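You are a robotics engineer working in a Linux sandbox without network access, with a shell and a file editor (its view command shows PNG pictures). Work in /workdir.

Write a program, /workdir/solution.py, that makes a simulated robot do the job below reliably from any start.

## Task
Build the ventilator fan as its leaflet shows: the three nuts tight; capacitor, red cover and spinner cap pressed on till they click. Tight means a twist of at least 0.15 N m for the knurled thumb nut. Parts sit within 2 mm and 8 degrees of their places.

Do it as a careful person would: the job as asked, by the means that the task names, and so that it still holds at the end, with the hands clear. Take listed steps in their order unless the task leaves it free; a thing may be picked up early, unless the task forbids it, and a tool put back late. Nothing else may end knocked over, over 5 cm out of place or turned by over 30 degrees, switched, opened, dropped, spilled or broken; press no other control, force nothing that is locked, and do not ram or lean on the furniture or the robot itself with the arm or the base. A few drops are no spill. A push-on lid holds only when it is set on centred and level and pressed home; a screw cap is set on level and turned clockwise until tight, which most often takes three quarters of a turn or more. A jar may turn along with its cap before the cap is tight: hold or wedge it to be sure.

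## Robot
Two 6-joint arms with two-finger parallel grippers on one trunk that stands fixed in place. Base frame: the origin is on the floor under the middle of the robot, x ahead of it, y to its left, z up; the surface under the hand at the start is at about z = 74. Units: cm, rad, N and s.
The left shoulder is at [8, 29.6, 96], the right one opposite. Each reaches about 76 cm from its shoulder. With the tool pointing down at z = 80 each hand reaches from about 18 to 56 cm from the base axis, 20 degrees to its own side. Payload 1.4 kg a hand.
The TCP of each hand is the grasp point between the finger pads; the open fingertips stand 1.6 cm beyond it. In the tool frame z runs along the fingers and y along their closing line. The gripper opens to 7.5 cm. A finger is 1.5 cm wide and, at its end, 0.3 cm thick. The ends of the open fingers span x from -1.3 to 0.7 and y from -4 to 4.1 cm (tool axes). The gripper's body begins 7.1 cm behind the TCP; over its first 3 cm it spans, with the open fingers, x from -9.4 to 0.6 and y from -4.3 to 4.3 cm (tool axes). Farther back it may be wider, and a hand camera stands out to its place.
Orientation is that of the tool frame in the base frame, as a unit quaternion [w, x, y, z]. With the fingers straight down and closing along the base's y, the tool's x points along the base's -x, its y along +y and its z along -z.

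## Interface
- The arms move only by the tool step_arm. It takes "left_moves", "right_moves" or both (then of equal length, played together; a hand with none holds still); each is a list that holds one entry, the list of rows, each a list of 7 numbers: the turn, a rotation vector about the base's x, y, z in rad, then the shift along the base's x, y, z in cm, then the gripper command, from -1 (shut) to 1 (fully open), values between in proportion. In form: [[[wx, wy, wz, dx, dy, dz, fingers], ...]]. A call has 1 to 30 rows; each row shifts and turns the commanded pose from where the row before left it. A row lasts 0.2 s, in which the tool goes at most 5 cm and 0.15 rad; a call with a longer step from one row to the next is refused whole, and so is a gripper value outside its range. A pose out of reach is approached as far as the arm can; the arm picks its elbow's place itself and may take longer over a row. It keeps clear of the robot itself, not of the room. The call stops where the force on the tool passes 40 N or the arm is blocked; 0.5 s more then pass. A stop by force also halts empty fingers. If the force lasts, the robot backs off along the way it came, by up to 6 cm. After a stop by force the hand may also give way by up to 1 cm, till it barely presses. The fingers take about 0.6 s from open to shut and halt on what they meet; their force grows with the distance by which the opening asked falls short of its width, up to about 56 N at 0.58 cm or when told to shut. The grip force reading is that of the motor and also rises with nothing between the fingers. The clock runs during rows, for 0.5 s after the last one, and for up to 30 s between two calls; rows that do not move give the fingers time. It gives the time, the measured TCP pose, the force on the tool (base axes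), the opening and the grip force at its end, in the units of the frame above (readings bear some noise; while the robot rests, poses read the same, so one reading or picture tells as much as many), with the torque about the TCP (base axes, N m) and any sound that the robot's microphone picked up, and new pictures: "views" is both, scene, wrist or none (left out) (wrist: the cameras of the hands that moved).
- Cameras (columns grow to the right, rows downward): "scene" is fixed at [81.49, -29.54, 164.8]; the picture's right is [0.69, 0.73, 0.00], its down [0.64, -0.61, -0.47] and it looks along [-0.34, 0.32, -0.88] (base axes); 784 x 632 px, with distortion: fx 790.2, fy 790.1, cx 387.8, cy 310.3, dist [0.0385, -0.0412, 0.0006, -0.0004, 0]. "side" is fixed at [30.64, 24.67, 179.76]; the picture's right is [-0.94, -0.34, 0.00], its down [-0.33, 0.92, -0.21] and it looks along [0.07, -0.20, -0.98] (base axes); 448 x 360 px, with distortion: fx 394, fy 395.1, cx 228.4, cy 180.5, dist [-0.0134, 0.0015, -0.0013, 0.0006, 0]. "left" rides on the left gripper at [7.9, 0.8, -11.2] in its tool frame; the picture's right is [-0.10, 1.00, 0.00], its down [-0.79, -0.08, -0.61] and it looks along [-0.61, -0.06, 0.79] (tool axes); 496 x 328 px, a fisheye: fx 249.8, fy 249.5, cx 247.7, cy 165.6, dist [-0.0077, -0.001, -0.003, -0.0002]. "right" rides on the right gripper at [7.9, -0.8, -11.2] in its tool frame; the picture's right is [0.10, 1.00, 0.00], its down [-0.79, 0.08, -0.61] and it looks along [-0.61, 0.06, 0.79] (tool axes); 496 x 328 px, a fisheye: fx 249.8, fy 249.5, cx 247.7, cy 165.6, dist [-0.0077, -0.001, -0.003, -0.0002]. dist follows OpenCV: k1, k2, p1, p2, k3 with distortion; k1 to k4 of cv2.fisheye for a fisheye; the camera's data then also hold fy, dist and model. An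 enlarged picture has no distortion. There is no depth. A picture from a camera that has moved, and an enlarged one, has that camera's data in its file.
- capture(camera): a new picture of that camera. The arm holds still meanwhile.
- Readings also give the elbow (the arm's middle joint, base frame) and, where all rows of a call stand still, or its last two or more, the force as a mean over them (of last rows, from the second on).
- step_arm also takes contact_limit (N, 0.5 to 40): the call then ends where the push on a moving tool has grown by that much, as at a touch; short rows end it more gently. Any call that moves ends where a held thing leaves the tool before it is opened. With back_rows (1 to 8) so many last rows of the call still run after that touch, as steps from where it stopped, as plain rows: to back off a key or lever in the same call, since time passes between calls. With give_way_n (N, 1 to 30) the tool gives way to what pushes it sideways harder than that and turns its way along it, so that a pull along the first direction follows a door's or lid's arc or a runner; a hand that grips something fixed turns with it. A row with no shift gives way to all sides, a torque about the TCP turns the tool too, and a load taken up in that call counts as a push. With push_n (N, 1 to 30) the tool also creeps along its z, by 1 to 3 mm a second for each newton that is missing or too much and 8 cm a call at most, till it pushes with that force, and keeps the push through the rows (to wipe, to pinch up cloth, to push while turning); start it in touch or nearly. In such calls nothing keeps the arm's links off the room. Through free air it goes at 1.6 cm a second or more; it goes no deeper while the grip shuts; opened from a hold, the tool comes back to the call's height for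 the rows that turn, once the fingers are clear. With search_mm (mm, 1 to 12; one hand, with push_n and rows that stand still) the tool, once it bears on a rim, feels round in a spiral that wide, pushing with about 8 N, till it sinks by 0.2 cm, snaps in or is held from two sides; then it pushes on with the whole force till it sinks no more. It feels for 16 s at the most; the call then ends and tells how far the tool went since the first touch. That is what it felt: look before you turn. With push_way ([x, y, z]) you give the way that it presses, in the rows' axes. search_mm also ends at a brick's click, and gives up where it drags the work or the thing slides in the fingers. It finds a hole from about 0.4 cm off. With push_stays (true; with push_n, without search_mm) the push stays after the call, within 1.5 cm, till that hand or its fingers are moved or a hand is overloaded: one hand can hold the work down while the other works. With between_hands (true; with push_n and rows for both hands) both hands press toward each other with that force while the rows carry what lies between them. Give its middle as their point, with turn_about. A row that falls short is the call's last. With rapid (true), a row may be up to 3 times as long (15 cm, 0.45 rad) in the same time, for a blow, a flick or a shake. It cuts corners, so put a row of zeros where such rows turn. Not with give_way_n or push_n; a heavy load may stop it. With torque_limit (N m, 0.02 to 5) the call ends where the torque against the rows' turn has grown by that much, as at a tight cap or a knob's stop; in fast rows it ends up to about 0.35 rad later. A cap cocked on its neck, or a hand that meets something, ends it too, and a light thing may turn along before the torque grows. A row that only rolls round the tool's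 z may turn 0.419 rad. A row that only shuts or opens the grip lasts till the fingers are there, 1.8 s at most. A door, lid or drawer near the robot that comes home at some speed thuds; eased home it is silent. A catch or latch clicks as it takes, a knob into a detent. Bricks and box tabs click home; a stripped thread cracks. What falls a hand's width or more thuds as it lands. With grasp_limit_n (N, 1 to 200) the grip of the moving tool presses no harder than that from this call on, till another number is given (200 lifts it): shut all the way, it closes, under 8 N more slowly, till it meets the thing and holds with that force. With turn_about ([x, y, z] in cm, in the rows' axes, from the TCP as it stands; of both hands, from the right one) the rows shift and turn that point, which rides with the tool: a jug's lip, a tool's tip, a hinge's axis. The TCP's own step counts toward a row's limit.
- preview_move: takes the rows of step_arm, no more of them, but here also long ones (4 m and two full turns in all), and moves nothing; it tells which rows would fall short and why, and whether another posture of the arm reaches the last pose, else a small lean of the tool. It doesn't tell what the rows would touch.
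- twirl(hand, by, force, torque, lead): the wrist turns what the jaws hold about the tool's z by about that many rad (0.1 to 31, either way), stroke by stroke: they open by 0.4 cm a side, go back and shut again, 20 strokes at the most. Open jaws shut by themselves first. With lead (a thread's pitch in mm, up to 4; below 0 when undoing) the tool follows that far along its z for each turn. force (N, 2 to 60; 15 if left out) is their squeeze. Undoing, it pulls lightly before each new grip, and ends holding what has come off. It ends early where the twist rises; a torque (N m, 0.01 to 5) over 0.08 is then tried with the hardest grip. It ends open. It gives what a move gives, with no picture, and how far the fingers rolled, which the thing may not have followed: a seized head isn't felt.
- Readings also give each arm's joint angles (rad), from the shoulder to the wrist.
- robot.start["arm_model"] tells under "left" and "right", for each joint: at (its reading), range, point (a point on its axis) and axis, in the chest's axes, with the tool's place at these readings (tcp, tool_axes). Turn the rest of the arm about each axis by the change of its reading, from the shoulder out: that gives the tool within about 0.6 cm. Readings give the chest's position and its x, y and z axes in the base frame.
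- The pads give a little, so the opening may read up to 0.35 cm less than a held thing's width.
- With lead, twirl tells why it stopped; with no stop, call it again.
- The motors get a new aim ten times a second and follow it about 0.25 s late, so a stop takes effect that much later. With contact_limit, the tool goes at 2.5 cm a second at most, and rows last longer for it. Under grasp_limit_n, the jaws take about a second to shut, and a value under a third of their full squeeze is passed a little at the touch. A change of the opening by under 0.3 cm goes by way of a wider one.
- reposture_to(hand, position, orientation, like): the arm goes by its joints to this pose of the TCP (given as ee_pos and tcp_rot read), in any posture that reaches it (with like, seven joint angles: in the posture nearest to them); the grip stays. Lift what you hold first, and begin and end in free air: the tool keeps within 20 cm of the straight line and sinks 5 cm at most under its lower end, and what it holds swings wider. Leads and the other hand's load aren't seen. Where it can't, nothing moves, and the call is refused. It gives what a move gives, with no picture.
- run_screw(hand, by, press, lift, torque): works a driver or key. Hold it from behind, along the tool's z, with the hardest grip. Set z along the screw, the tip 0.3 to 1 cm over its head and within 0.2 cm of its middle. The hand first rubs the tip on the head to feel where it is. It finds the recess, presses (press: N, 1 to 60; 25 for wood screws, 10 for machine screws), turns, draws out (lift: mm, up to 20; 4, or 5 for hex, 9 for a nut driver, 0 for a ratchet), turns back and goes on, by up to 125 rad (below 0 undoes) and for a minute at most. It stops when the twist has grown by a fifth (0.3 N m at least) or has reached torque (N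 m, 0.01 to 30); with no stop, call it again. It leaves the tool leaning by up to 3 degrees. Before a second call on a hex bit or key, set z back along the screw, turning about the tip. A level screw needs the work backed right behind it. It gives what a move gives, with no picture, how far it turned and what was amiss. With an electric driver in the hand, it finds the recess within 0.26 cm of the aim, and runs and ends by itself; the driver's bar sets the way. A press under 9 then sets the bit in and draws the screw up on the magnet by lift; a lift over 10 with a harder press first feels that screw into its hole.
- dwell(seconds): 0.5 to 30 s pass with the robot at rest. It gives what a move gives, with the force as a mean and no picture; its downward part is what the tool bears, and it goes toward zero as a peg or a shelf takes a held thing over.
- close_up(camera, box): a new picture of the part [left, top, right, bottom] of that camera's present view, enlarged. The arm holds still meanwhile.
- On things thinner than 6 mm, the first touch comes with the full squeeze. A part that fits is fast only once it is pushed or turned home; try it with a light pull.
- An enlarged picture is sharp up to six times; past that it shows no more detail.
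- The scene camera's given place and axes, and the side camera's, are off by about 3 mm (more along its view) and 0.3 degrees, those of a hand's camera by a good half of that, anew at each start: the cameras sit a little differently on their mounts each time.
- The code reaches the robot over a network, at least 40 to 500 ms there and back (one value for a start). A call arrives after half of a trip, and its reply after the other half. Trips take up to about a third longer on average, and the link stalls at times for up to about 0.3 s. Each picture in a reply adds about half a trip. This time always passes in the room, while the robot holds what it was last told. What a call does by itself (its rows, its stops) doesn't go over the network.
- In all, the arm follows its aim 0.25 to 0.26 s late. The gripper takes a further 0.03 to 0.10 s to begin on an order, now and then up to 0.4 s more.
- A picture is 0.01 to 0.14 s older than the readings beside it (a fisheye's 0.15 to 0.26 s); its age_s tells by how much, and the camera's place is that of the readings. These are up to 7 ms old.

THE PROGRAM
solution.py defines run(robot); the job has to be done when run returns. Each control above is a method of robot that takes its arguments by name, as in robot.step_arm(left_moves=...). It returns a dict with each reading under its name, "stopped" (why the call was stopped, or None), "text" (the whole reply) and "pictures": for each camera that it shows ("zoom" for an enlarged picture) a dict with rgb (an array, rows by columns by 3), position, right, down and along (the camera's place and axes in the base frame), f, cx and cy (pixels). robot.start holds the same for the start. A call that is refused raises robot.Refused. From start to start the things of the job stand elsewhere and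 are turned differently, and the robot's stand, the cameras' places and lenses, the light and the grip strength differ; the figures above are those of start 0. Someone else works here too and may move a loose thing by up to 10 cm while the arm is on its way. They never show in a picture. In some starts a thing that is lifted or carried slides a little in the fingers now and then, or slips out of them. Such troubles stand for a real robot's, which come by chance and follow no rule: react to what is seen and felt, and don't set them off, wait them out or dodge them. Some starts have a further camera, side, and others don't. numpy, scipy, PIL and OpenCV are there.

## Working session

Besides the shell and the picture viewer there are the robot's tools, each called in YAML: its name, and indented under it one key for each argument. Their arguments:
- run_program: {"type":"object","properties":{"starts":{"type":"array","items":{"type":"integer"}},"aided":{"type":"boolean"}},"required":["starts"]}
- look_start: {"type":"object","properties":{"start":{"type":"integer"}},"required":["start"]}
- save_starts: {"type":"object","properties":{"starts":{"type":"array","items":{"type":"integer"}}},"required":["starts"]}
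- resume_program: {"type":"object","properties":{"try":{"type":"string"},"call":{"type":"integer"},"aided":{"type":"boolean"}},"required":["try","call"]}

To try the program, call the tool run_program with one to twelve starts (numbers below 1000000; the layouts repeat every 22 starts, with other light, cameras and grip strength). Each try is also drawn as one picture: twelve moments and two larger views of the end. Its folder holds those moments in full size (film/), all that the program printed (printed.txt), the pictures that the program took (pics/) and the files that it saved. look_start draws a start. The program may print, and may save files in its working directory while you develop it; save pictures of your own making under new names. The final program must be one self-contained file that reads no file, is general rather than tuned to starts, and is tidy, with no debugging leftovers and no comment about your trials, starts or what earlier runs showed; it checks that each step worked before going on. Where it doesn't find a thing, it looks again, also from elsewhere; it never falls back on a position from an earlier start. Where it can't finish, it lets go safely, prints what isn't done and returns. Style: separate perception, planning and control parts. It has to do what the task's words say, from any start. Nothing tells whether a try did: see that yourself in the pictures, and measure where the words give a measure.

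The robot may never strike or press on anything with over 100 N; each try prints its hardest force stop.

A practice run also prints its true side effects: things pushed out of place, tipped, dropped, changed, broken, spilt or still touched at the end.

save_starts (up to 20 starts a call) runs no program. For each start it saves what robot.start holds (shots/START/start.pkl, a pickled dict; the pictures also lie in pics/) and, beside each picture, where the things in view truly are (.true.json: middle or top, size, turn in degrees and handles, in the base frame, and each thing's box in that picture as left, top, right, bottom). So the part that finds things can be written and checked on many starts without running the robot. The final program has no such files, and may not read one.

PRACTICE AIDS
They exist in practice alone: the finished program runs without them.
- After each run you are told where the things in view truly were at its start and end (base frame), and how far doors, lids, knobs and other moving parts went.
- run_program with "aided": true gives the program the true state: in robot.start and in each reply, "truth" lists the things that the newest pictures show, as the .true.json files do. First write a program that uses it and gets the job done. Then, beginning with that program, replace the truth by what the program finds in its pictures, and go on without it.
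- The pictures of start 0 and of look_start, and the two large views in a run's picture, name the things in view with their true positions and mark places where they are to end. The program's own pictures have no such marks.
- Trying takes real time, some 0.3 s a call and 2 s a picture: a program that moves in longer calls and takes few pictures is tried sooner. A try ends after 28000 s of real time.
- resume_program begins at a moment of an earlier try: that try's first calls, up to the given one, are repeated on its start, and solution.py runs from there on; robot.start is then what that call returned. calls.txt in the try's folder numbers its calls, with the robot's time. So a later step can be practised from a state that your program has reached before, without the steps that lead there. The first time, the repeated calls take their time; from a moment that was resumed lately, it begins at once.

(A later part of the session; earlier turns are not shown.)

```bash
cd /workdir && sed -n 1,300p src/j_job.py
```

```text
# ======================================================================================
# Control: looking, taking and putting down
# ======================================================================================

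SEARCH_POINTS = [np.array([x, y, TABLE]) for x in (29, 48, 67) for y in (-36, -17, 2, 20, 37)]


class Bench:
    """Both arms at the table."""

    def __init__(self, robot):
        self.link = Link(robot)
        self.arms = [Arm(self.link, side) for side in SIDES]
        self.room = Room()

    def fold(self, arm, posture):
        if np.abs(arm.q - posture).max() > 0.1:
            arm.follow(route(self.room, arm, posture))

    def park(self, *arms):
        for arm in arms:
            self.fold(arm, arm.parked)

    def scene(self):
        """The scene camera's view, with the arms out of its way."""
        for arm in sorted(self.arms, key=lambda arm: arm.tool[2, 3]):
            self.fold(arm, arm.out_of_view)
        return self.link.scene()

    def travel(self, arm, tool):
        self.park(*(other for other in self.arms if other is not arm))
        arm.follow(route(self.room, arm, arm.joints_for(tool)))

    def calibrate(self, arm):
        """Before an arm's first work, its camera looks at the frame from several sides."""
        if arm.calibrated:
            return
        frame, seen = self.room.frame, 0
        for swerve, tilt, distance in ((0, 0.1, 32), (1.1, 0, 28), (-1.1, 0, 28), (0, 0.6, 30)):
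            if (tool := viewpoint(self.room, arm, frame.at[:3, 3], distance, swerve, tilt)) is not None:
                self.travel(arm, tool)
                frame.error = 0.15
                seen += self.look_at(arm, frame, again=seen > 0)
        if seen < 2:
            raise FrameLost("the hand does not see the frame")
        arm.calibrated = True

    def in_view(self, arm, *besides):
        if arm.load:
            arm.load.at = arm.load_pose
        return [thing for thing in self.room.without(*besides) if norm(thing.middle - arm.tool[:3, 3]) < 30]

    def look_at(self, arm, thing, least=0.22, again=False):
        """Corrects a thing's pose from a hand's picture. It tells whether the thing is there."""
        shot = arm.picture_of(thing.outline(), 0.8 + 2 * thing.error + (thing.rival is not None))
        return locate(arm.calibration, shot, thing, arm.opening, self.in_view(arm, thing), least, again)

    def look_at_frame(self, arm):
        for error in (self.room.frame.error, 1.0):
            self.room.frame.error = error
            if self.look_at(arm, self.room.frame):
                return
        raise FrameLost("the frame is not where it was")

    def sight(self, arm, thing, spread):
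        shot = arm.picture_of(thing.outline(), 0.8)
        return sight(arm.calibration, shot, thing, spread, arm.opening, self.in_view(arm, thing))

    def look_at_load(self, arm):
        others = self.in_view(arm, arm.load)
        shot = arm.picture_of(arm.load.outline(), 0.8)
        hold = locate_held(arm.calibration, shot, arm.load, arm.hold, arm.grip.hold[:3, 3], arm.opening, others)
        if hold is None:
            raise Setback(f"the {arm.load.kind.name} does not lie right in the fingers")
        arm.hold = hold

    def survey(self):
        """Looks for missing things with the scene camera."""
        view = self.scene()
        for frame in self.room.of_kind(FRAME):
            if (seen := frame_in_scene(view, frame, 1.0)) is not None:
                view.at = shifted(view.at, (frame.at[:3, 3] - seen[:3, 3]) * [1, 1, 0])
        Finder(view, self.room).find_missing()

    def nearest_arm(self, point):
        return min(self.arms, key=lambda arm: norm(point - arm.linkage.base))

    def hover(self, point, distance, swerve=0.0):
        """Brings a hand to where its camera sees a point, and gives that arm."""
        arm = self.nearest_arm(point)
        if (tool := viewpoint(self.room, arm, point, distance, swerve, 0.25)) is not None:
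            arm.asked = WIDEST
            self.travel(arm, tool)
        return arm

    def search(self, arm, point, radius, kinds):
        """Looks for missing things round a point with a hand's camera, and gives those that a closer look bears out."""
        picture, q = arm.picture_of(point + radius * np.array([EX, -EX, EY, -EY]), 0)
        tool, known = arm.calibration.tool(q), list(self.room.things)
        view = View(picture, tool @ arm.calibration.lens())
        Finder(view, self.room, gripper_body(tool, arm.opening)).find_missing(kinds)
        for thing in self.room.without(*known):
            if not self.look_at(arm, thing, 0.3):
                self.room.things.remove(thing)
        return self.room.without(*known)

    def sweep(self, kinds):
        """Searches the whole table with the hands' cameras till nothing of these kinds is missing."""
        for point in sorted(SEARCH_POINTS, key=lambda point: norm(point - self.room.last_missed)):
            if set(kinds) & set(self.room.missing()):
                self.search(self.hover(point, 28), point, 12, kinds)

    def find(self, kind):
        count = len(self.room.of_kind(kind))
        self.survey()
        if len(self.room.of_kind(kind)) == count:
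            self.sweep([kind])
        if len(self.room.of_kind(kind)) == count:
            self.room.ruled_out.clear()
            raise Setback(f"the {kind.name} is not to be found")

    def reconsider(self, thing):
        """Looks afresh, from near by, where a thing was thought to be. It may lie otherwise, or be gone."""
        thing.doubtful, thing.error = False, 0.6
        for look in range(2):
            arm = self.hover(thing.middle, 22, self.swerve_for(thing) + 0.9 * look)
            self.room.things.remove(thing)
            found = self.search(arm, thing.middle, 3 + thing.kind.radius + thing.kind.height / 2, [thing.kind])
            if not found and thing.misses < 3 and self.look_at(arm, thing, 0.3):
                found = [thing]
                self.room.things.append(thing)
            for other in found or self.search(arm, thing.middle, 13, [thing.kind]):
                moved = norm(other.middle - thing.middle) > 1.5
                other.doubtful, other.misses = moved and other.doubtful, 0 if moved else thing.misses
                return
            self.room.things.append(thing)
        self.room.things.remove(thing)
        self.room.ruled_out.append(thing)
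        self.room.last_missed = thing.middle

    def swerve_for(self, thing):
        """A thing that lies on its side is best seen from one of its ends."""
        way, axis = thing.middle - self.nearest_arm(thing.middle).linkage.base, thing.at[:3, 2]
        swerve = wrap(np.arctan2(axis[1], axis[0]) - np.arctan2(way[1], way[0]), np.pi)
        return np.clip(swerve, -1, 1) if thing.kind is FUSE and abs(axis[2]) < 0.5 else 0.0

    def missed(self, thing, why):
        thing.misses += 1
        return Setback(why)

    def aim_at(self, errand):
        """Brings the hand near a thing, and looks at it and its neighbours till the grip is certain."""
        arm, thing = errand.arm, errand.thing
        for _ in range(3):
            arm.asked, grip = errand.grip.opening, errand.grip
            self.travel(arm, grip.lookout)
            for other in self.room.without(thing, *self.room.of_kind(LEAFLET)):
                if hand_clearance(self.room, grip.tool, grip.opening, [other])[0] < 0.3 + other.error:
                    self.look_at(arm, other)
            if not self.look_at(arm, thing):
                thing.doubtful = True
                raise self.missed(thing, f"the {thing.kind.name} is not where it was")
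            if not errand.plan(arm.tool).grip:
                break
            if norm(offset_between(arm.tool, errand.grip.lookout) * [1, 1, 0.5, 5, 5, 5]) < 2.5:
                return
        raise self.missed(thing, f"no good grip on the {thing.kind.name}")

    def reach_in(self, errand):
        """Brings the fingers to a grip. Where they only just clear the ground, they go on till they touch it."""
        self.aim_at(errand)
        arm, thing, grip = errand.arm, errand.thing, errand.grip
        arm.asked = grip.opening
        error = offset_between(arm.tool, grip.tool)
        if norm(np.cross(error[:3], grip.way)) > 0.6 or norm(error[3:]) > 0.08:
            arm.glide(grip.before(grip.back), rest=1)
        gap = gripper_body(grip.tool, grip.opening).outline()[:, 2].min() - self.room.support(thing.middle)
        if arm.close_in(shifted(grip.tool, -0.15 * EZ * (gap < 0.2)), grip.way, careful=1.0) > 0.6:
            arm.back_to(grip.before(grip.back))
            thing.error = 0.6
            raise self.missed(thing, f"the fingers do not get to the {thing.kind.name}")

    def take(self, errand):
        """Grips a thing and lifts it."""
        self.reach_in(errand)
        arm, thing, grip, tool = errand.arm, errand.thing, errand.grip, errand.arm.tool
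        arm.set_fingers(0)
        if abs(arm.opening - grip.width + 0.1) > 0.35:
            arm.set_fingers(grip.opening)
            arm.back_to(grip.before(grip.back))
            thing.doubtful = True
            raise self.missed(thing, f"the fingers missed the {thing.kind.name}")
        arm.load, arm.hold, arm.grip = thing, inverse(grip.start) @ tool, grip
        arm.back_to(shifted(tool, (way_up(self.room, thing) + grip.lift) * EZ))
        thing.misses += 1
        self.look_at_load(arm)
        thing.misses = 0

    def rake(self, errand):
        self.reach_in(errand)
        arm, thing, grip = errand.arm, errand.thing, errand.grip
        arm.glide(shifted(grip.tool, grip.stroke - 0.3 * EZ), 2.5, rest=1)
        arm.back_to(shifted(grip.before(grip.back), 0.9 * grip.stroke))
        thing.at, thing.doubtful, thing.misses = shifted(thing.at, grip.stroke), True, 0

    def let_go(self, arm):
        thing, tool = arm.load, arm.tool
        thing.at, arm.load = arm.load_pose, None
        arm.set_fingers(widest_opening(self.room, tool, arm.opening, self.room.without(thing)))
        self.withdraw(arm, tool, thing)

    def withdraw(self, arm, tool, thing):
        back = max(way_out(self.room, tool, other) for other in [thing, *self.room.around(thing)])
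        arm.back_to(backed_off(tool, back))

    def put_down(self, arm, place):
        """Puts the held thing down at a place or, with none, where it was taken from."""
        thing, place = arm.load, arm.grip.start if place is None else place
        turned_over = angle_between(place[:3, 2], arm.grip.start[:3, 2]) > 0.5 and abs(place[2, 2]) > 0.9
        self.travel(arm, shifted(place @ arm.hold, 2 * EZ))
        with contextlib.suppress(Setback):
            self.look_at_load(arm)
        arm.close_in(shifted(place @ arm.hold, 0.4 * EZ), careful=0.5)
        arm.glide(shifted(place @ arm.hold, -0.3 * EZ), 2.0, rest=1)
        self.let_go(arm)
        thing.at = place
        fall = thing.outline()[:, 2].min() - self.room.cleared_of(thing).support(thing.middle)
        thing.at, thing.error = shifted(place, -fall * EZ), 0.3
        thing.doubtful = not self.look_at(arm, thing) or turned_over and not thing.kind.two_ended

    def shift(self, errand):
        if isinstance(errand, Raking):
            self.rake(errand)
        else:
            self.take(errand)
            self.put_down(errand.arm, errand.destination())


# ======================================================================================
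# Control: fitting a part
# ======================================================================================

PECKS = [(0, 0), (0, 0), (0.18, 0), (-0.18, 0), (0, 0.16), (0, -0.16), (0.34, 0), (-0.34, 0),
         (0.2, 0.18), (-0.2, -0.18), (0.2, -0.18), (-0.2, 0.18)]
THREAD_START, PITCH, TIGHT = 0.5, 0.08, 0.26


class Fitter:
    """One arm puts one part into its place on the frame."""

    def __init__(self, bench, arm, step, thing):
        self.bench, self.room, self.arm, self.step, self.thing = bench, bench.room, arm, step, thing
        self.place, self.aside, self.snaps = step.place, np.zeros(3), bench.link.snaps
        self.arrived, self.entered, self.turns = False, False, 0.0

    @property
    def clicked(self):
        return self.bench.link.snaps > self.snaps

    @property
    def height(self):
        """How far the held part is over its seat."""
        return self.arm.load_pose[2, 3] - (self.room.frame.at @ self.place)[2, 3]

    @property
    def rotor(self):
        return self.room.of_kind(ROTOR)[0]

    def seat(self, height=0.0):
        """The part's pose so far over its place; near the shaft's tip it follows the shaft's lean."""
        frame = self.room.frame.at
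        at = shifted(frame @ self.place, height * EZ)
        if self.step.on_shaft:
            tip = carry(self.rotor.at, ROTOR.height * EZ)
            at = shifted(at, (tip - frame[:3, 3]) * [1, 1, 0] * np.clip((at[2, 3] - tip[2]) / 3 + 1.3, 0, 1))
        return at

    def tool_at(self, height):
        return shifted(self.seat(height), self.aside) @ self.arm.hold

    def look_at_shaft(self):
        """Finds how the rotor leans in its bearing."""
        self.rotor.at = self.room.frame.at @ pose(None, ROTOR_FOOT * EZ)
        play = 0.008 if any(part.kind is SHIELD for part in self.room.frame.fitted) else 0.025
        fit = self.bench.sight(self.arm, self.rotor, spread_of([0.03, 0.03, 0.04], play, pivot=0.7 * EZ))
        if fit.score > 0.15:
            self.rotor.at = fit.at

    def take_aim(self, gate):
        self.bench.look_at_load(self.arm)
        self.bench.look_at_frame(self.arm)
        if self.step.on_shaft and gate == self.step.gates[0]:
            self.look_at_shaft()

    def lower(self, height):
        """Lowers the held part to a height over its seat, a little at a time. It tells whether it got there."""
        level, stride = self.height, 1.0
        while level > height:
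            level, stride = max(level - stride, height), 2.0
            self.arm.glide(self.tool_at(level - 0.3), 3.0, rest=1)
```

```bash
cd /workdir && sed -n 300,610p src/j_job.py; cat dev/mock.py dev/trace.py
```

```text
            self.arm.glide(self.tool_at(level - 0.3), 3.0, rest=1)
            for force in (6, 9, None):
                if self.height < level + 0.22:
                    break
                if force is None:
                    return False
                self.arm.wiggle(force)
        return True

    def press_in(self):
        """Presses the held part in from its last gate. It tells whether it went in."""
        gate = self.step.gates[-1]
        self.lower(max(gate - 0.45, 0))
        for force in (14, 22, 30):
            if self.clicked or self.height > gate - 0.15 and force > 14:
                break
            self.arm.push(force, 2.4)
        return self.clicked or self.height < 0.1

    def pass_gate(self, gate, height):
        """Lowers the held part past a gate; where it lands on a rim, it tries again a little aside."""
        middle, across = self.aside, unit(self.tool_at(0)[:3, 1] * [1, 1, 0])
        for peck, (along, aside) in enumerate(PECKS):
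            self.aside = middle + along * np.cross(across, EZ) + aside * across
            if peck:
                self.arm.back_to(self.tool_at(gate + 1.6))
            if peck or gate == self.step.gates[0]:
                self.take_aim(gate)
            if self.arm.close_in(self.tool_at(gate + 0.3)) > 1.2:
                break
            if self.press_in() if self.step.clicks and gate == self.step.gates[-1] else self.lower(height):
                return
        raise Setback(f"the {self.step.kind.name} does not go in")

    def set_in(self, errand):
        """Brings the held part to its place, as far down as the fingers can take it."""
        release = errand.destination()
        if release is None:
            raise Setback(f"no way to set the {self.step.kind.name} in")
        self.place = inverse(self.room.frame.at) @ release
        short = THREAD_START - 0.05 if self.step.kind is NUT else self.place[2, 3] - self.step.place[2, 3]
        self.place[:3, 3] = self.step.place[:3, 3]
        gates = self.step.gates
        self.bench.travel(self.arm, self.tool_at(gates[0] + 2.2))
        self.arrived = True
        for gate, height in zip(gates, [gate + 0.7 for gate in gates[1:]] + [short]):
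            self.pass_gate(gate, height)
        self.aside, self.entered = np.zeros(3), True

    def misfit(self):
        """How far over its seat the part is seen, and its tilt; None if it is not seen there."""
        thing = self.thing
        self.bench.look_at_frame(self.arm)
        thing.at = self.seat()
        spread = spread_of([0.08, 0.08, 0.4], [0.06, 0.06, 0.03], pivot=thing.kind.middle)
        fit = self.bench.sight(self.arm, thing, spread)
        seen = Thing(thing.kind, fit.at)
        return (seen.middle[2] - thing.middle[2], seen.tilt) if fit.score > 0.17 else None

    def press_home(self, height, force):
        """Presses on the part's top with the fingertips."""
        arm, hold = self.arm, pose(DOWN, EZ * (self.thing.kind.height + FINGERTIP))
        places = [(0.0, at) for at in turns_of(self.seat(), 0)]
        place, _ = best_release(self.room, arm, hold, self.step.rim - 0.6, places, 4, self.room.without(self.thing))
        if place is None:
            raise Setback(f"no room to press the {self.step.kind.name} home")
        above = shifted(place @ hold, EZ * max(height + 2, self.step.gates[0] - self.thing.kind.height + 1.5))
        arm.asked = self.step.rim
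        self.bench.travel(arm, above)
        arm.close_in(shifted(place @ hold, EZ * (height + 0.2)))
        arm.push(force, 3.0)
        arm.back_to(above)

    def secure(self):
        """Presses the part home till it sits. It tells whether the part is seen in its place at all."""
        forces = (20, 28, 35) if self.step.clicks else (6, 12, 20)
        for presses in range(len(forces) + 1):
            if (seen := self.misfit()) is None:
                return False
            height, tilt = seen
            sits = height < 0.17 + 0.06 * presses and tilt < 0.1 + 0.02 * presses
            if self.clicked or sits and (not self.step.clicks or presses == len(forces)):
                return True
            if presses < len(forces):
                self.press_home(max(height, 0), forces[presses])
        raise Setback(f"the {self.step.kind.name} does not sit right")

    @property
    def nut_height(self):
        return max(THREAD_START - PITCH * self.turns, 0)

    def regrip_nut(self, look):
        """Opens the fingers, turns the hand back and centres it on the nut again."""
        arm = self.arm
        arm.asked = NUT_OPENING
        arm.glide(self.tool_at(self.nut_height + 0.1), spin=1.6, wait=1, rest=1, rapid=True)
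        if look:
            self.bench.look_at_frame(arm)
        goal = self.tool_at(self.nut_height)
        for _ in range(2):
            error = offset_between(arm.tool, goal)
            if 0.18 < max(norm(error[:2]), abs(error[2])) < 0.7:
                arm.nudge(0.8 * error, 1)
        if norm(offset_between(arm.tool, goal)[:3]) > 0.4:
            arm.back_to(self.tool_at(3))
            arm.close_in(goal)

    def turn_nut(self, angle, gently):
        """Grips the nut and turns it clockwise. It tells whether that took a tight nut's twist."""
        arm, start = self.arm, self.arm.tool
        sinking = PITCH * angle / (2 * np.pi) + 0.4 * (self.turns < 1)
        end = turned(self.tool_at(self.nut_height - sinking), -angle * EZ, self.seat()[:3, 3])
        arm.asked = 0
        stopped = arm.glide(end, spin=0.6 if gently else 1.4, wait=1, rest=1, torque_limit=TIGHT, rapid=not gently)
        twist = arm.reading("wrist_torque")[2]
        self.turns += (wrap(yaw_of(start @ inverse(arm.tool)) - 2) + 2) / (2 * np.pi)
        if stopped:
            arm.send([np.r_[SAG * EZ, 0, 0, 0]])
        return bool(stopped) or twist > TIGHT + 0.04

    def reach_nut(self):
        """Brings the hand that can make the longer strokes to the nut. It gives the angle of a stroke."""
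        hold, things = pose(DOWN, (FINGERTIP + 0.5) * EZ), self.room.without(self.thing)
        strokes = {arm: nut_stroke(self.room, arm, self.step, hold, things) for arm in self.bench.arms}
        arm = self.arm = max(strokes, key=lambda arm: strokes[arm][1] + 0.4 * (arm is self.arm))
        start, angle = strokes[arm]
        if start is None:
            raise Setback("no room to turn the nut")
        self.place, arm.hold, arm.asked = inverse(self.room.frame.at) @ start, hold, NUT_OPENING
        self.bench.travel(arm, self.tool_at(3))
        self.bench.look_at_frame(arm)
        arm.close_in(self.tool_at(self.nut_height))
        return angle

    def screw_on(self):
        """Turns the nut down its stud stroke by stroke till it is tight. It tells whether the nut is there at all."""
        angle, stalls = self.reach_nut(), 0
        for stroke in range(90):
            self.thing.at = self.seat(self.nut_height)
            gently = self.nut_height < 0.06 or stalls > 0
            if stroke:
                self.regrip_nut(stroke % 3 == 1 or gently)
            stalls = stalls + 1 if self.turn_nut(min(angle, 2.0) if gently else angle, gently) else 0
            there = abs(self.arm.opening - 2.1) < 0.25
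            if not there or stalls == 2 or self.turns > 11:
                break
        tool = self.arm.tool
        self.arm.set_fingers(NUT_OPENING)
        self.bench.withdraw(self.arm, tool, self.thing)
        if there and stalls < 2:
            raise Setback("the nut does not get tight")
        return there

    def finish(self):
        """Makes the part fast and leaves it. It tells whether the part is seen or felt in its place."""
        if self.arm.load:
            self.bench.let_go(self.arm)
        elif self.step.kind is not NUT:
            self.bench.travel(self.arm, self.tool_at(self.step.gates[0] + 3))
        return self.screw_on() if self.step.kind is NUT else self.secure()


# ======================================================================================
# Control: the job
# ======================================================================================

class Job(Bench):
    def __init__(self, robot):
        super().__init__(robot)
        self.steps, self.setback = leaflet(), None

    def prepare(self):
        """Finds all things."""
        if {FRAME, BOARD} & set(self.room.missing()):
            self.survey()
        self.sweep([FRAME])
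        if {FRAME, BOARD} & set(self.room.missing()):
            raise Setback("the frame or the board is not to be seen")
        for arm in self.arms:
            self.calibrate(arm)
        self.clear_doubts()
        self.sweep(KIT)
        self.clear_doubts()

    def clear_doubts(self, kind=None):
        for _ in range(2):
            for thing in self.room.loose(kind):
                if thing.doubtful:
                    self.reconsider(thing)

    def site_frame(self):
        """Stands the frame where both arms work well, after clearing that place."""
        self.clear_doubts()
        if (site := choose_site(self.room, self.arms)) is None or site is self.room.frame.at:
            return
        for thing in in_the_way(self.room, site):
            if not (errand := removal(self.room, self.arms, thing, [Thing(FRAME, site)])):
                raise Setback(f"no way to move the {thing.kind.name} aside")
            self.shift(errand)
        if not (errand := first_feasible([Siting(self.room, arm, site) for arm in self.arms])):
            raise Setback("no way to move the frame")
        self.shift(errand)

    def fetch(self, step):
        """Gets a part into a hand in a way that suits its place, and gives that errand."""
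        for _ in range(9):
            self.clear_doubts(step.kind)
            errand = next_errand(self.room, self.arms, step) if self.room.loose(step.kind) else None
            if isinstance(errand, Fitting):
                self.take(errand)
                return errand
            if errand:
                self.shift(errand)
            elif step.kind in self.room.missing():
                self.find(step.kind)
            else:
                for thing in self.room.loose(step.kind):
                    thing.doubtful = True
                raise Setback(f"no way to take the {step.kind.name}")
        raise Setback(f"the {step.kind.name} does not come to lie well")

    def bring(self, step):
        """Fetches a part and sets it in. One that slips out right over its place may have fallen into it."""
        errand = self.fetch(step)
        arm, fitter = errand.arm, Fitter(self, errand.arm, step, errand.thing)
        try:
            fitter.set_in(errand)
        except Setback:
            if not (arm.lost_load and fitter.arrived):
                raise
            arm.load, arm.asked, fitter.aside = None, arm.grip.opening, np.zeros(3)
            arm.back_to(fitter.tool_at(step.gates[0] + 3))
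        self.room.frame.fitted.append(errand.thing)
        step.fitter = fitter

    def fit(self, step):
        if not step.fitter:
            self.bring(step)
        if not step.fitter.finish():
            thing = step.fitter.thing
            self.room.things.remove(thing)
            count = len(self.room.of_kind(step.kind))
            self.survey()
            if len(self.room.of_kind(step.kind)) > count or step.kind is NUT or not step.fitter.entered:
                self.room.frame.fitted.remove(thing)
                step.fitter = None
                raise Setback(f"the {step.kind.name} is not in its place")
            self.room.things.append(thing)
        step.done = True

    def find_frame(self, lost):
        frames = self.room.of_kind(FRAME)
        if frames and frames[0].fitted:
            if lost:
                if (at := frame_in_scene(self.scene(), frames[0], 5)) is not None:
                    frames[0].move_to(at)
                    frames[0].error = 0.8
        elif not frames or lost or frames[0].doubtful and frames[0].misses:
            self.room.things = self.room.without(*frames)
            self.survey()
            self.sweep([FRAME])
            if FRAME in self.room.missing():
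                raise Setback("the frame is not to be seen")

    def recover(self, setback):
        """Gets the hands clear and empty again, and makes sure of the frame."""
        for arm in self.arms:
            if arm.lost_load:
                self.room.things.remove(arm.load)
                self.room.last_missed, arm.load = arm.tool[:3, 3], None
            if arm.tool[2, 3] < TABLE + 15 and (q := raised(arm, arm.tool, TABLE + 16)) is not None:
                arm.back_to(arm.calibration.tool(q))
            if arm.load and arm.load.kind in (FRAME, ROTOR):
                self.put_down(arm, None)
            elif arm.load:
                self.put_down(arm, Errand(self.room, arm, arm.load).destination())
        self.find_frame(isinstance(setback, FrameLost))

    def attempt(self, work, *arguments, tries=6):
        """Does a piece of work, and after a setback does it again. It tells whether it got done."""
        for _ in range(tries):
            try:
                if self.setback:
                    self.recover(self.setback)
                self.setback = None
                work(*arguments)
                return True
            except Setback as setback:
                print(f"Setback: {setback}.")
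                self.setback = setback
        return False

    def build(self):
        if self.attempt(self.prepare):
            self.attempt(self.site_frame)
            for step in self.steps:
                if not self.attempt(self.fit, step, tries=10):
                    break
        self.attempt(self.park, *self.arms)
        return [step.kind.name for step in self.steps if not step.done]


def run(robot):
    undone = Job(robot).build()
    print("Not done: " + ", ".join(undone) + "." if undone else "The fan is built.")
exec(open('/workdir/dev/lib.py').read())
import traceback
if os.environ.get("TRACE"): exec(open("/workdir/dev/trace.py").read())
KN={k.name:k for k in KIT+[LEAFLET]}
class Mock:
    class Refused(Exception): pass
    def __init__(s,k):
        s.start=pickle.load(open(f'/workdir/shots/{k}/start.pkl','rb'));s.t=0;s.calls=0;s.pics=0;s.worst=[]
        s.L={h:Linkage(h,s.start['chest position']) for h in SIDES};s.q={h:np.delete(s.start[h+'_joint angles'],2) for h in SIDES};s.cmd={h:s.L[h].tool(s.q[h]) for h in SIDES};s.w={h:7.5 for h in SIDES};s.job=None;s.want=0;s.stop=False;s.ctx=''
    def step_arm(s,**k):
        h='left' if 'left_moves' in k else 'right';rows=k[h+'_moves'][0];assert 1<=len(rows)<=30;m=3 if k.get('rapid') else 1;arm=[a for a in s.job.arms if a.side==h][0]
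        stopped=None
        if 'torque_limit' in k and s.fitter.turns>6.1: rows=rows[:2];stopped='torque'
        for r in rows:
            r=np.array(r);assert norm(r[:3])<=.15*m+1e-9 and norm(r[3:6])<=5*m,(r,s.ctx)
            s.cmd[h]=nudged(s.cmd[h],np.r_[r[3:6],r[:3]]);q=s.L[h].joints(s.cmd[h])
            if q is None or limit_margin(q)<-.01: s.worst.append('LIMIT %s %s'%(s.ctx,q))
            if q is not None: s.q[h]=q
            s.w[h]=(r[6]+1)/2*7.5 if r[6]>-1 else s.want-.1
            if s.travelling:
                c=min(hand_clearance(s.job.room,arm.calibration.tool(s.q[h]),min(s.w[h],7.5),s.job.room.without(arm.load)))
                if c<0: s.worst.append('HIT %s %.1f'%(s.ctx,c))
        s.t+=len(rows)*.2+.8;s.calls+=1
        return {'t':s.t,'stopped':stopped,'text':'heard: snap' if k.get('push_n',0)>10 else '',h+'_joint angles':np.insert(s.q[h],2,0),h+'_gripper_width':s.w[h],h+'_ee_pos':s.cmd[h][:3,3],h+'_mean force':np.zeros(3),h+'_wrist_torque':np.zeros(3)}
    travelling=False
def layout(k):
    k=int(k)
    if os.path.exists(f'/workdir/dev/found{k}.pkl'): T=[Thing(KN[n],at) for n,at in pickle.load(open(f'/workdir/dev/found{k}.pkl','rb'))]
    return T
def simulate(k,verbose):
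    R=Mock(k);job=Job(R);R.job=job;log=[];t0=time.process_time()
    def pic(n=1): R.pics+=n;R.t+=.6*n
    def look_at(arm,thing,least=0,again=False): pic();thing.error=.25;thing.rival=None;return True
    def survey():
        job.park(*job.arms);pic(10)
        if not job.room.things: job.room.things=layout(k);job.room.left=job.room.of_kind(BOARD)[0].middle[1]+25.5
    job.look_at=look_at;job.survey=survey;job.look_at_load=lambda arm:(job.in_view(arm),pic());job.sight=lambda arm,t,s:(pic(),Fit(t.at,.5,1,s))[1];job.sweep=lambda k:None
    job.reconsider=lambda t:setattr(t,'doubtful',False)
    take=job.take
    def take2(e):
        R.ctx=e.thing.kind.name;aim=job.aim_at
        def aim2(e): r=aim(e);R.want=e.grip.width;return r
        job.aim_at=aim2
        try: take(e)
        finally: job.aim_at=aim
        log.append('%s%s%s'%({'Fitting':'','Errand':'UP:','Relaying':'RELAY:','Siting':'SITE:'}[type(e).__name__],e.thing.kind.name.split()[-1][:3],e.arm.side[0].upper())+('%d'%np.degrees(angle_between(e.grip.tool[:3,2],-EZ)) if e.grip.tool[2,2]>-.99 else '')+('(%.1f)'%e.cost if e.cost>3.5 else '')+(str(e.site[:2,3].round(0)) if isinstance(e,Siting) else ''))
    job.take=take2
    trav=job.travel
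    def trav2(arm,tool):
        R.travelling=True
        try: trav(arm,tool)
        finally: R.travelling=False
    job.travel=trav2
    so=Fitter.screw_on
    def so2(f):
        R.fitter=f;c=R.calls;r=so(f);log.append('[%d]'%(R.calls-c));return r
    Fitter.screw_on=so2
    have=[t.kind for t in layout(k)];skip=[]
    for st in job.steps:
        if st.kind in have: have.remove(st.kind)
        else: skip.append(st)
    job.steps=[s for s in job.steps if s not in skip]
    if any(s.kind is ROTOR for s in skip): job.steps=[s for s in job.steps if not s.on_shaft]
    undone=job.build();Fitter.screw_on=so
    print(k,'t%d calls %d pics %d cpu %d'%(R.t,R.calls,R.pics,time.process_time()-t0),'UNDONE %s'%undone[:1] if undone else '',' '.join(log),list(dict.fromkeys(w[:40] for w in R.worst))[:4] or '',flush=True)
if __name__=='__main__':
    for k in sys.argv[1:]:
        try: simulate(int(k),0)
        except Exception: print(k,traceback.format_exc()[-900:])
# dev only: tracing and recording
import pickle,time,os,json
np.set_printoptions(precision=2,suppress=True,linewidth=220,legacy='1.25')
_log=open('trace.txt','w');_depth=[0];_link=[None];_fits=open('fits.pkl','wb');_n=[0]
def say(*a):
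    t=_link[0].readings['t'] if _link[0] else 0
    print('%d %.0f'%(_n[0],t),' '*_depth[0]+' '.join(str(x) for x in a),file=_log,flush=True)
def _fmt(x):
    if isinstance(x,Thing): return '%s%s'%(x.kind.name.split()[-1],np.round(x.at[:3,3],1))+(' T%d'%np.degrees(x.tilt) if x.tilt>.1 else '')
    if isinstance(x,Arm): return x.side[0].upper()
    if isinstance(x,np.ndarray): return str(x[:3,3] if x.shape==(4,4) else x) if x.size<=16 else '..'
    if type(x).__name__=='Step': return 'step:'+x.kind.name
    if isinstance(x,(float,np.floating)): return '%.2f'%x
    if isinstance(x,tuple): return ' '.join(map(_fmt,x))
    if isinstance(x,(int,str,bool,np.bool_)) or x is None: return str(x)
    return ''
def traced(owner,name,enter=True):
    f=getattr(owner,name)
    def g(self,*a,**k):
        if enter: say(name,*map(_fmt,a))
        _depth[0]+=1
        try: r=f(self,*a,**k)
        except Setback as e:
            if not getattr(e,'said',0): say('SETBACK',e);e.said=1
            raise
        finally: _depth[0]-=1
        if not enter: say(name,*map(_fmt,a),'->',_fmt(r))
        return r
    setattr(owner,name,g)
_call=Link.call;_rec=open('replies.pkl','wb')
def _recorded(self,control,**k):
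    _link[0]=self;r=_call(self,control,**k);_n[0]+=1
    pickle.dump((control,k,{**r,'pictures':{c:{a:b for a,b in p.items() if a!='rgb'} for c,p in r.get('pictures',{}).items()}}),_rec);_rec.flush()
    extra=[l[:300] for l in r['text'].split('\n') if not l.startswith(('t:','left','right','chest','stops so far','stopped'))] if control not in('close_up','capture') else []
    if extra or r.get('stopped'): say('!!',control,r.get('stopped'),*extra)
    return r
Link.call=_recorded
_search=search_pose
def search_pose(view,body,spread,others=(),*a,**k):
    views=[view];f=_search(view,body,spread,others,*a,**k);d=offset_between(body.at,f.at)
    name=[v.name for v in globals().values() if isinstance(v,Kind) and v.solids is body.solids]
    say('fit',*name,'s%.2f sh%.2f'%(f.score,f.share),'d',d[:3],np.round(np.degrees(d[3:]),1),'chi%.0f'%(d@np.linalg.solve(spread,d)))
    def nm(o):
        if isinstance(o,Thing): return o.kind.name
        for kk in _ALL:
            if o.solids is kk.solids: return kk.name
        try: return round(20*o.solids[1].corners[:,1].min())
        except Exception: return None
    pickle.dump(dict(n=_n[0],name=name,cam=views[0].at,f=views[0].f,c=views[0].centre,prior=body.at,spread=spread,at=f.at,score=f.score,others=[(nm(o),o.at) for o in others]),_fits);_fits.flush()
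    return f
_fmt0=_fmt
def _fmt(x):
    if isinstance(x,Errand): return '%s %s %s cost %.1f'%(type(x).__name__,_fmt0(x.arm),_fmt0(x.thing),x.cost)+(' tilt%d w%.1f o%.1f'%(np.degrees(angle_between(x.grip.tool[:3,2],-EZ)),x.grip.width,x.grip.opening) if x.grip else '')
    if isinstance(x,list): return '['+','.join(map(_fmt,x))+']'
    if isinstance(x,Kind): return x.name
    return _fmt0(x)
for _m in 'calibrate take put_down let_go survey recover reconsider sweep hover fit site_frame find_frame'.split(): traced(Job,_m)
for _m in 'set_in pass_gate press_home screw_on'.split(): traced(Fitter,_m)
for _m in 'lower misfit press_in reach_nut secure'.split(): traced(Fitter,_m,False)
traced(Job,'search',False);traced(Arm,'push');traced(Arm,'wiggle')
def _wrap(owner,name,after):
    f=getattr(owner,name)
    def g(self,*a,**k):
        n=_n[0];r=f(self,*a,**k)
        try: after(self,n,r,*a)
        except Exception as e: say('trace error',name,repr(e)[:100])
        return r
    setattr(owner,name,g)
_wrap(Arm,'close_in',lambda s,n,r,goal,*a:say('close_in',_n[0]-n,offset_between(s.tool,goal)[:3],'%.1f'%np.degrees(norm(offset_between(s.tool,goal)[3:]))))
_wrap(Fitter,'lower',lambda s,n,r,*a:say('  h %.2f'%s.height,'F',s.arm.reading('ft_force')))
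_wrap(Arm,'push',lambda s,n,r,*a:say('  z %.2f'%s.tool[2,3],'F',s.reading('ft_force')))
_wrap(Fitter,'turn_nut',lambda s,n,r,*a:say('turn',*map(_fmt,a),r,'turns %.2f w%.2f'%(s.turns,s.arm.opening),'T',s.arm.reading('wrist_torque'),'F',s.arm.reading('ft_force'),'e',(s.tool_at(s.nut_height)-s.arm.tool)[:3,3],'frame',s.room.frame.at[:2,3],'%.1f'%np.degrees(yaw_of(s.room.frame.at))))
_wrap(Job,'survey',lambda s,n,r:say('room',*[_fmt(t)+'?'*int(t.doubtful) for t in s.room.things if t.error>.5],'missing',_fmt(s.room.missing())))
_wrap(Job,'take',lambda s,n,r,e:say('held w%.2f'%e.arm.opening,offset_between(e.grip.hold,e.arm.hold)))
_wrap(Job,'fit',lambda s,n,r,step:(say('DONE',step.kind.name,'cpu %.0f'%time.process_time()),checkpoint(s,'s%d'%s.steps.index(step))))
def _plain(v): return v.name if isinstance(v,Kind) else None
def checkpoint(job,tag):
    class P(pickle.Pickler):
        def persistent_id(self,o):
            if o is job.link.robot: return ('robot',)
            if isinstance(o,type) and globals().get(o.__name__) is o: return ('class',o.__name__)
            if isinstance(o,Kind): return ('kind',o.name)
            if isinstance(o,Setback): return ('none',)
            for k in _ALL:
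                if o is k.solids: return ('solids',k.name)
    try:
        keep=job.link.readings;job.link.readings={k:v for k,v in keep.items() if k!='pictures'}
        with open('state_%s_%d.pkl'%(tag,_n[0]),'wb') as f: P(f).dump(job.__dict__)
    except Exception as e: say('no checkpoint',repr(e)[:100])
    job.link.readings=keep
_ALL=[v for v in list(globals().values()) if isinstance(v,Kind)]
def restore(path,robot):
    K={k.name:k for k in _ALL}
    class U(pickle.Unpickler):
        def persistent_load(self,p): return None if p[0]=='none' else robot if p[0]=='robot' else globals()[p[1]] if p[0]=='class' else K[p[1]] if p[0]=='kind' else K[p[1]].solids
    job=Job.__new__(Job);job.__dict__=U(open(path,'rb')).load();_link[0]=job.link
    return job

_run=run
def run(robot):
    try: _run(robot)
    except Exception:
        import traceback
        tb=traceback.format_exc();say(tb);print('CRASH',tb[-300:])
```

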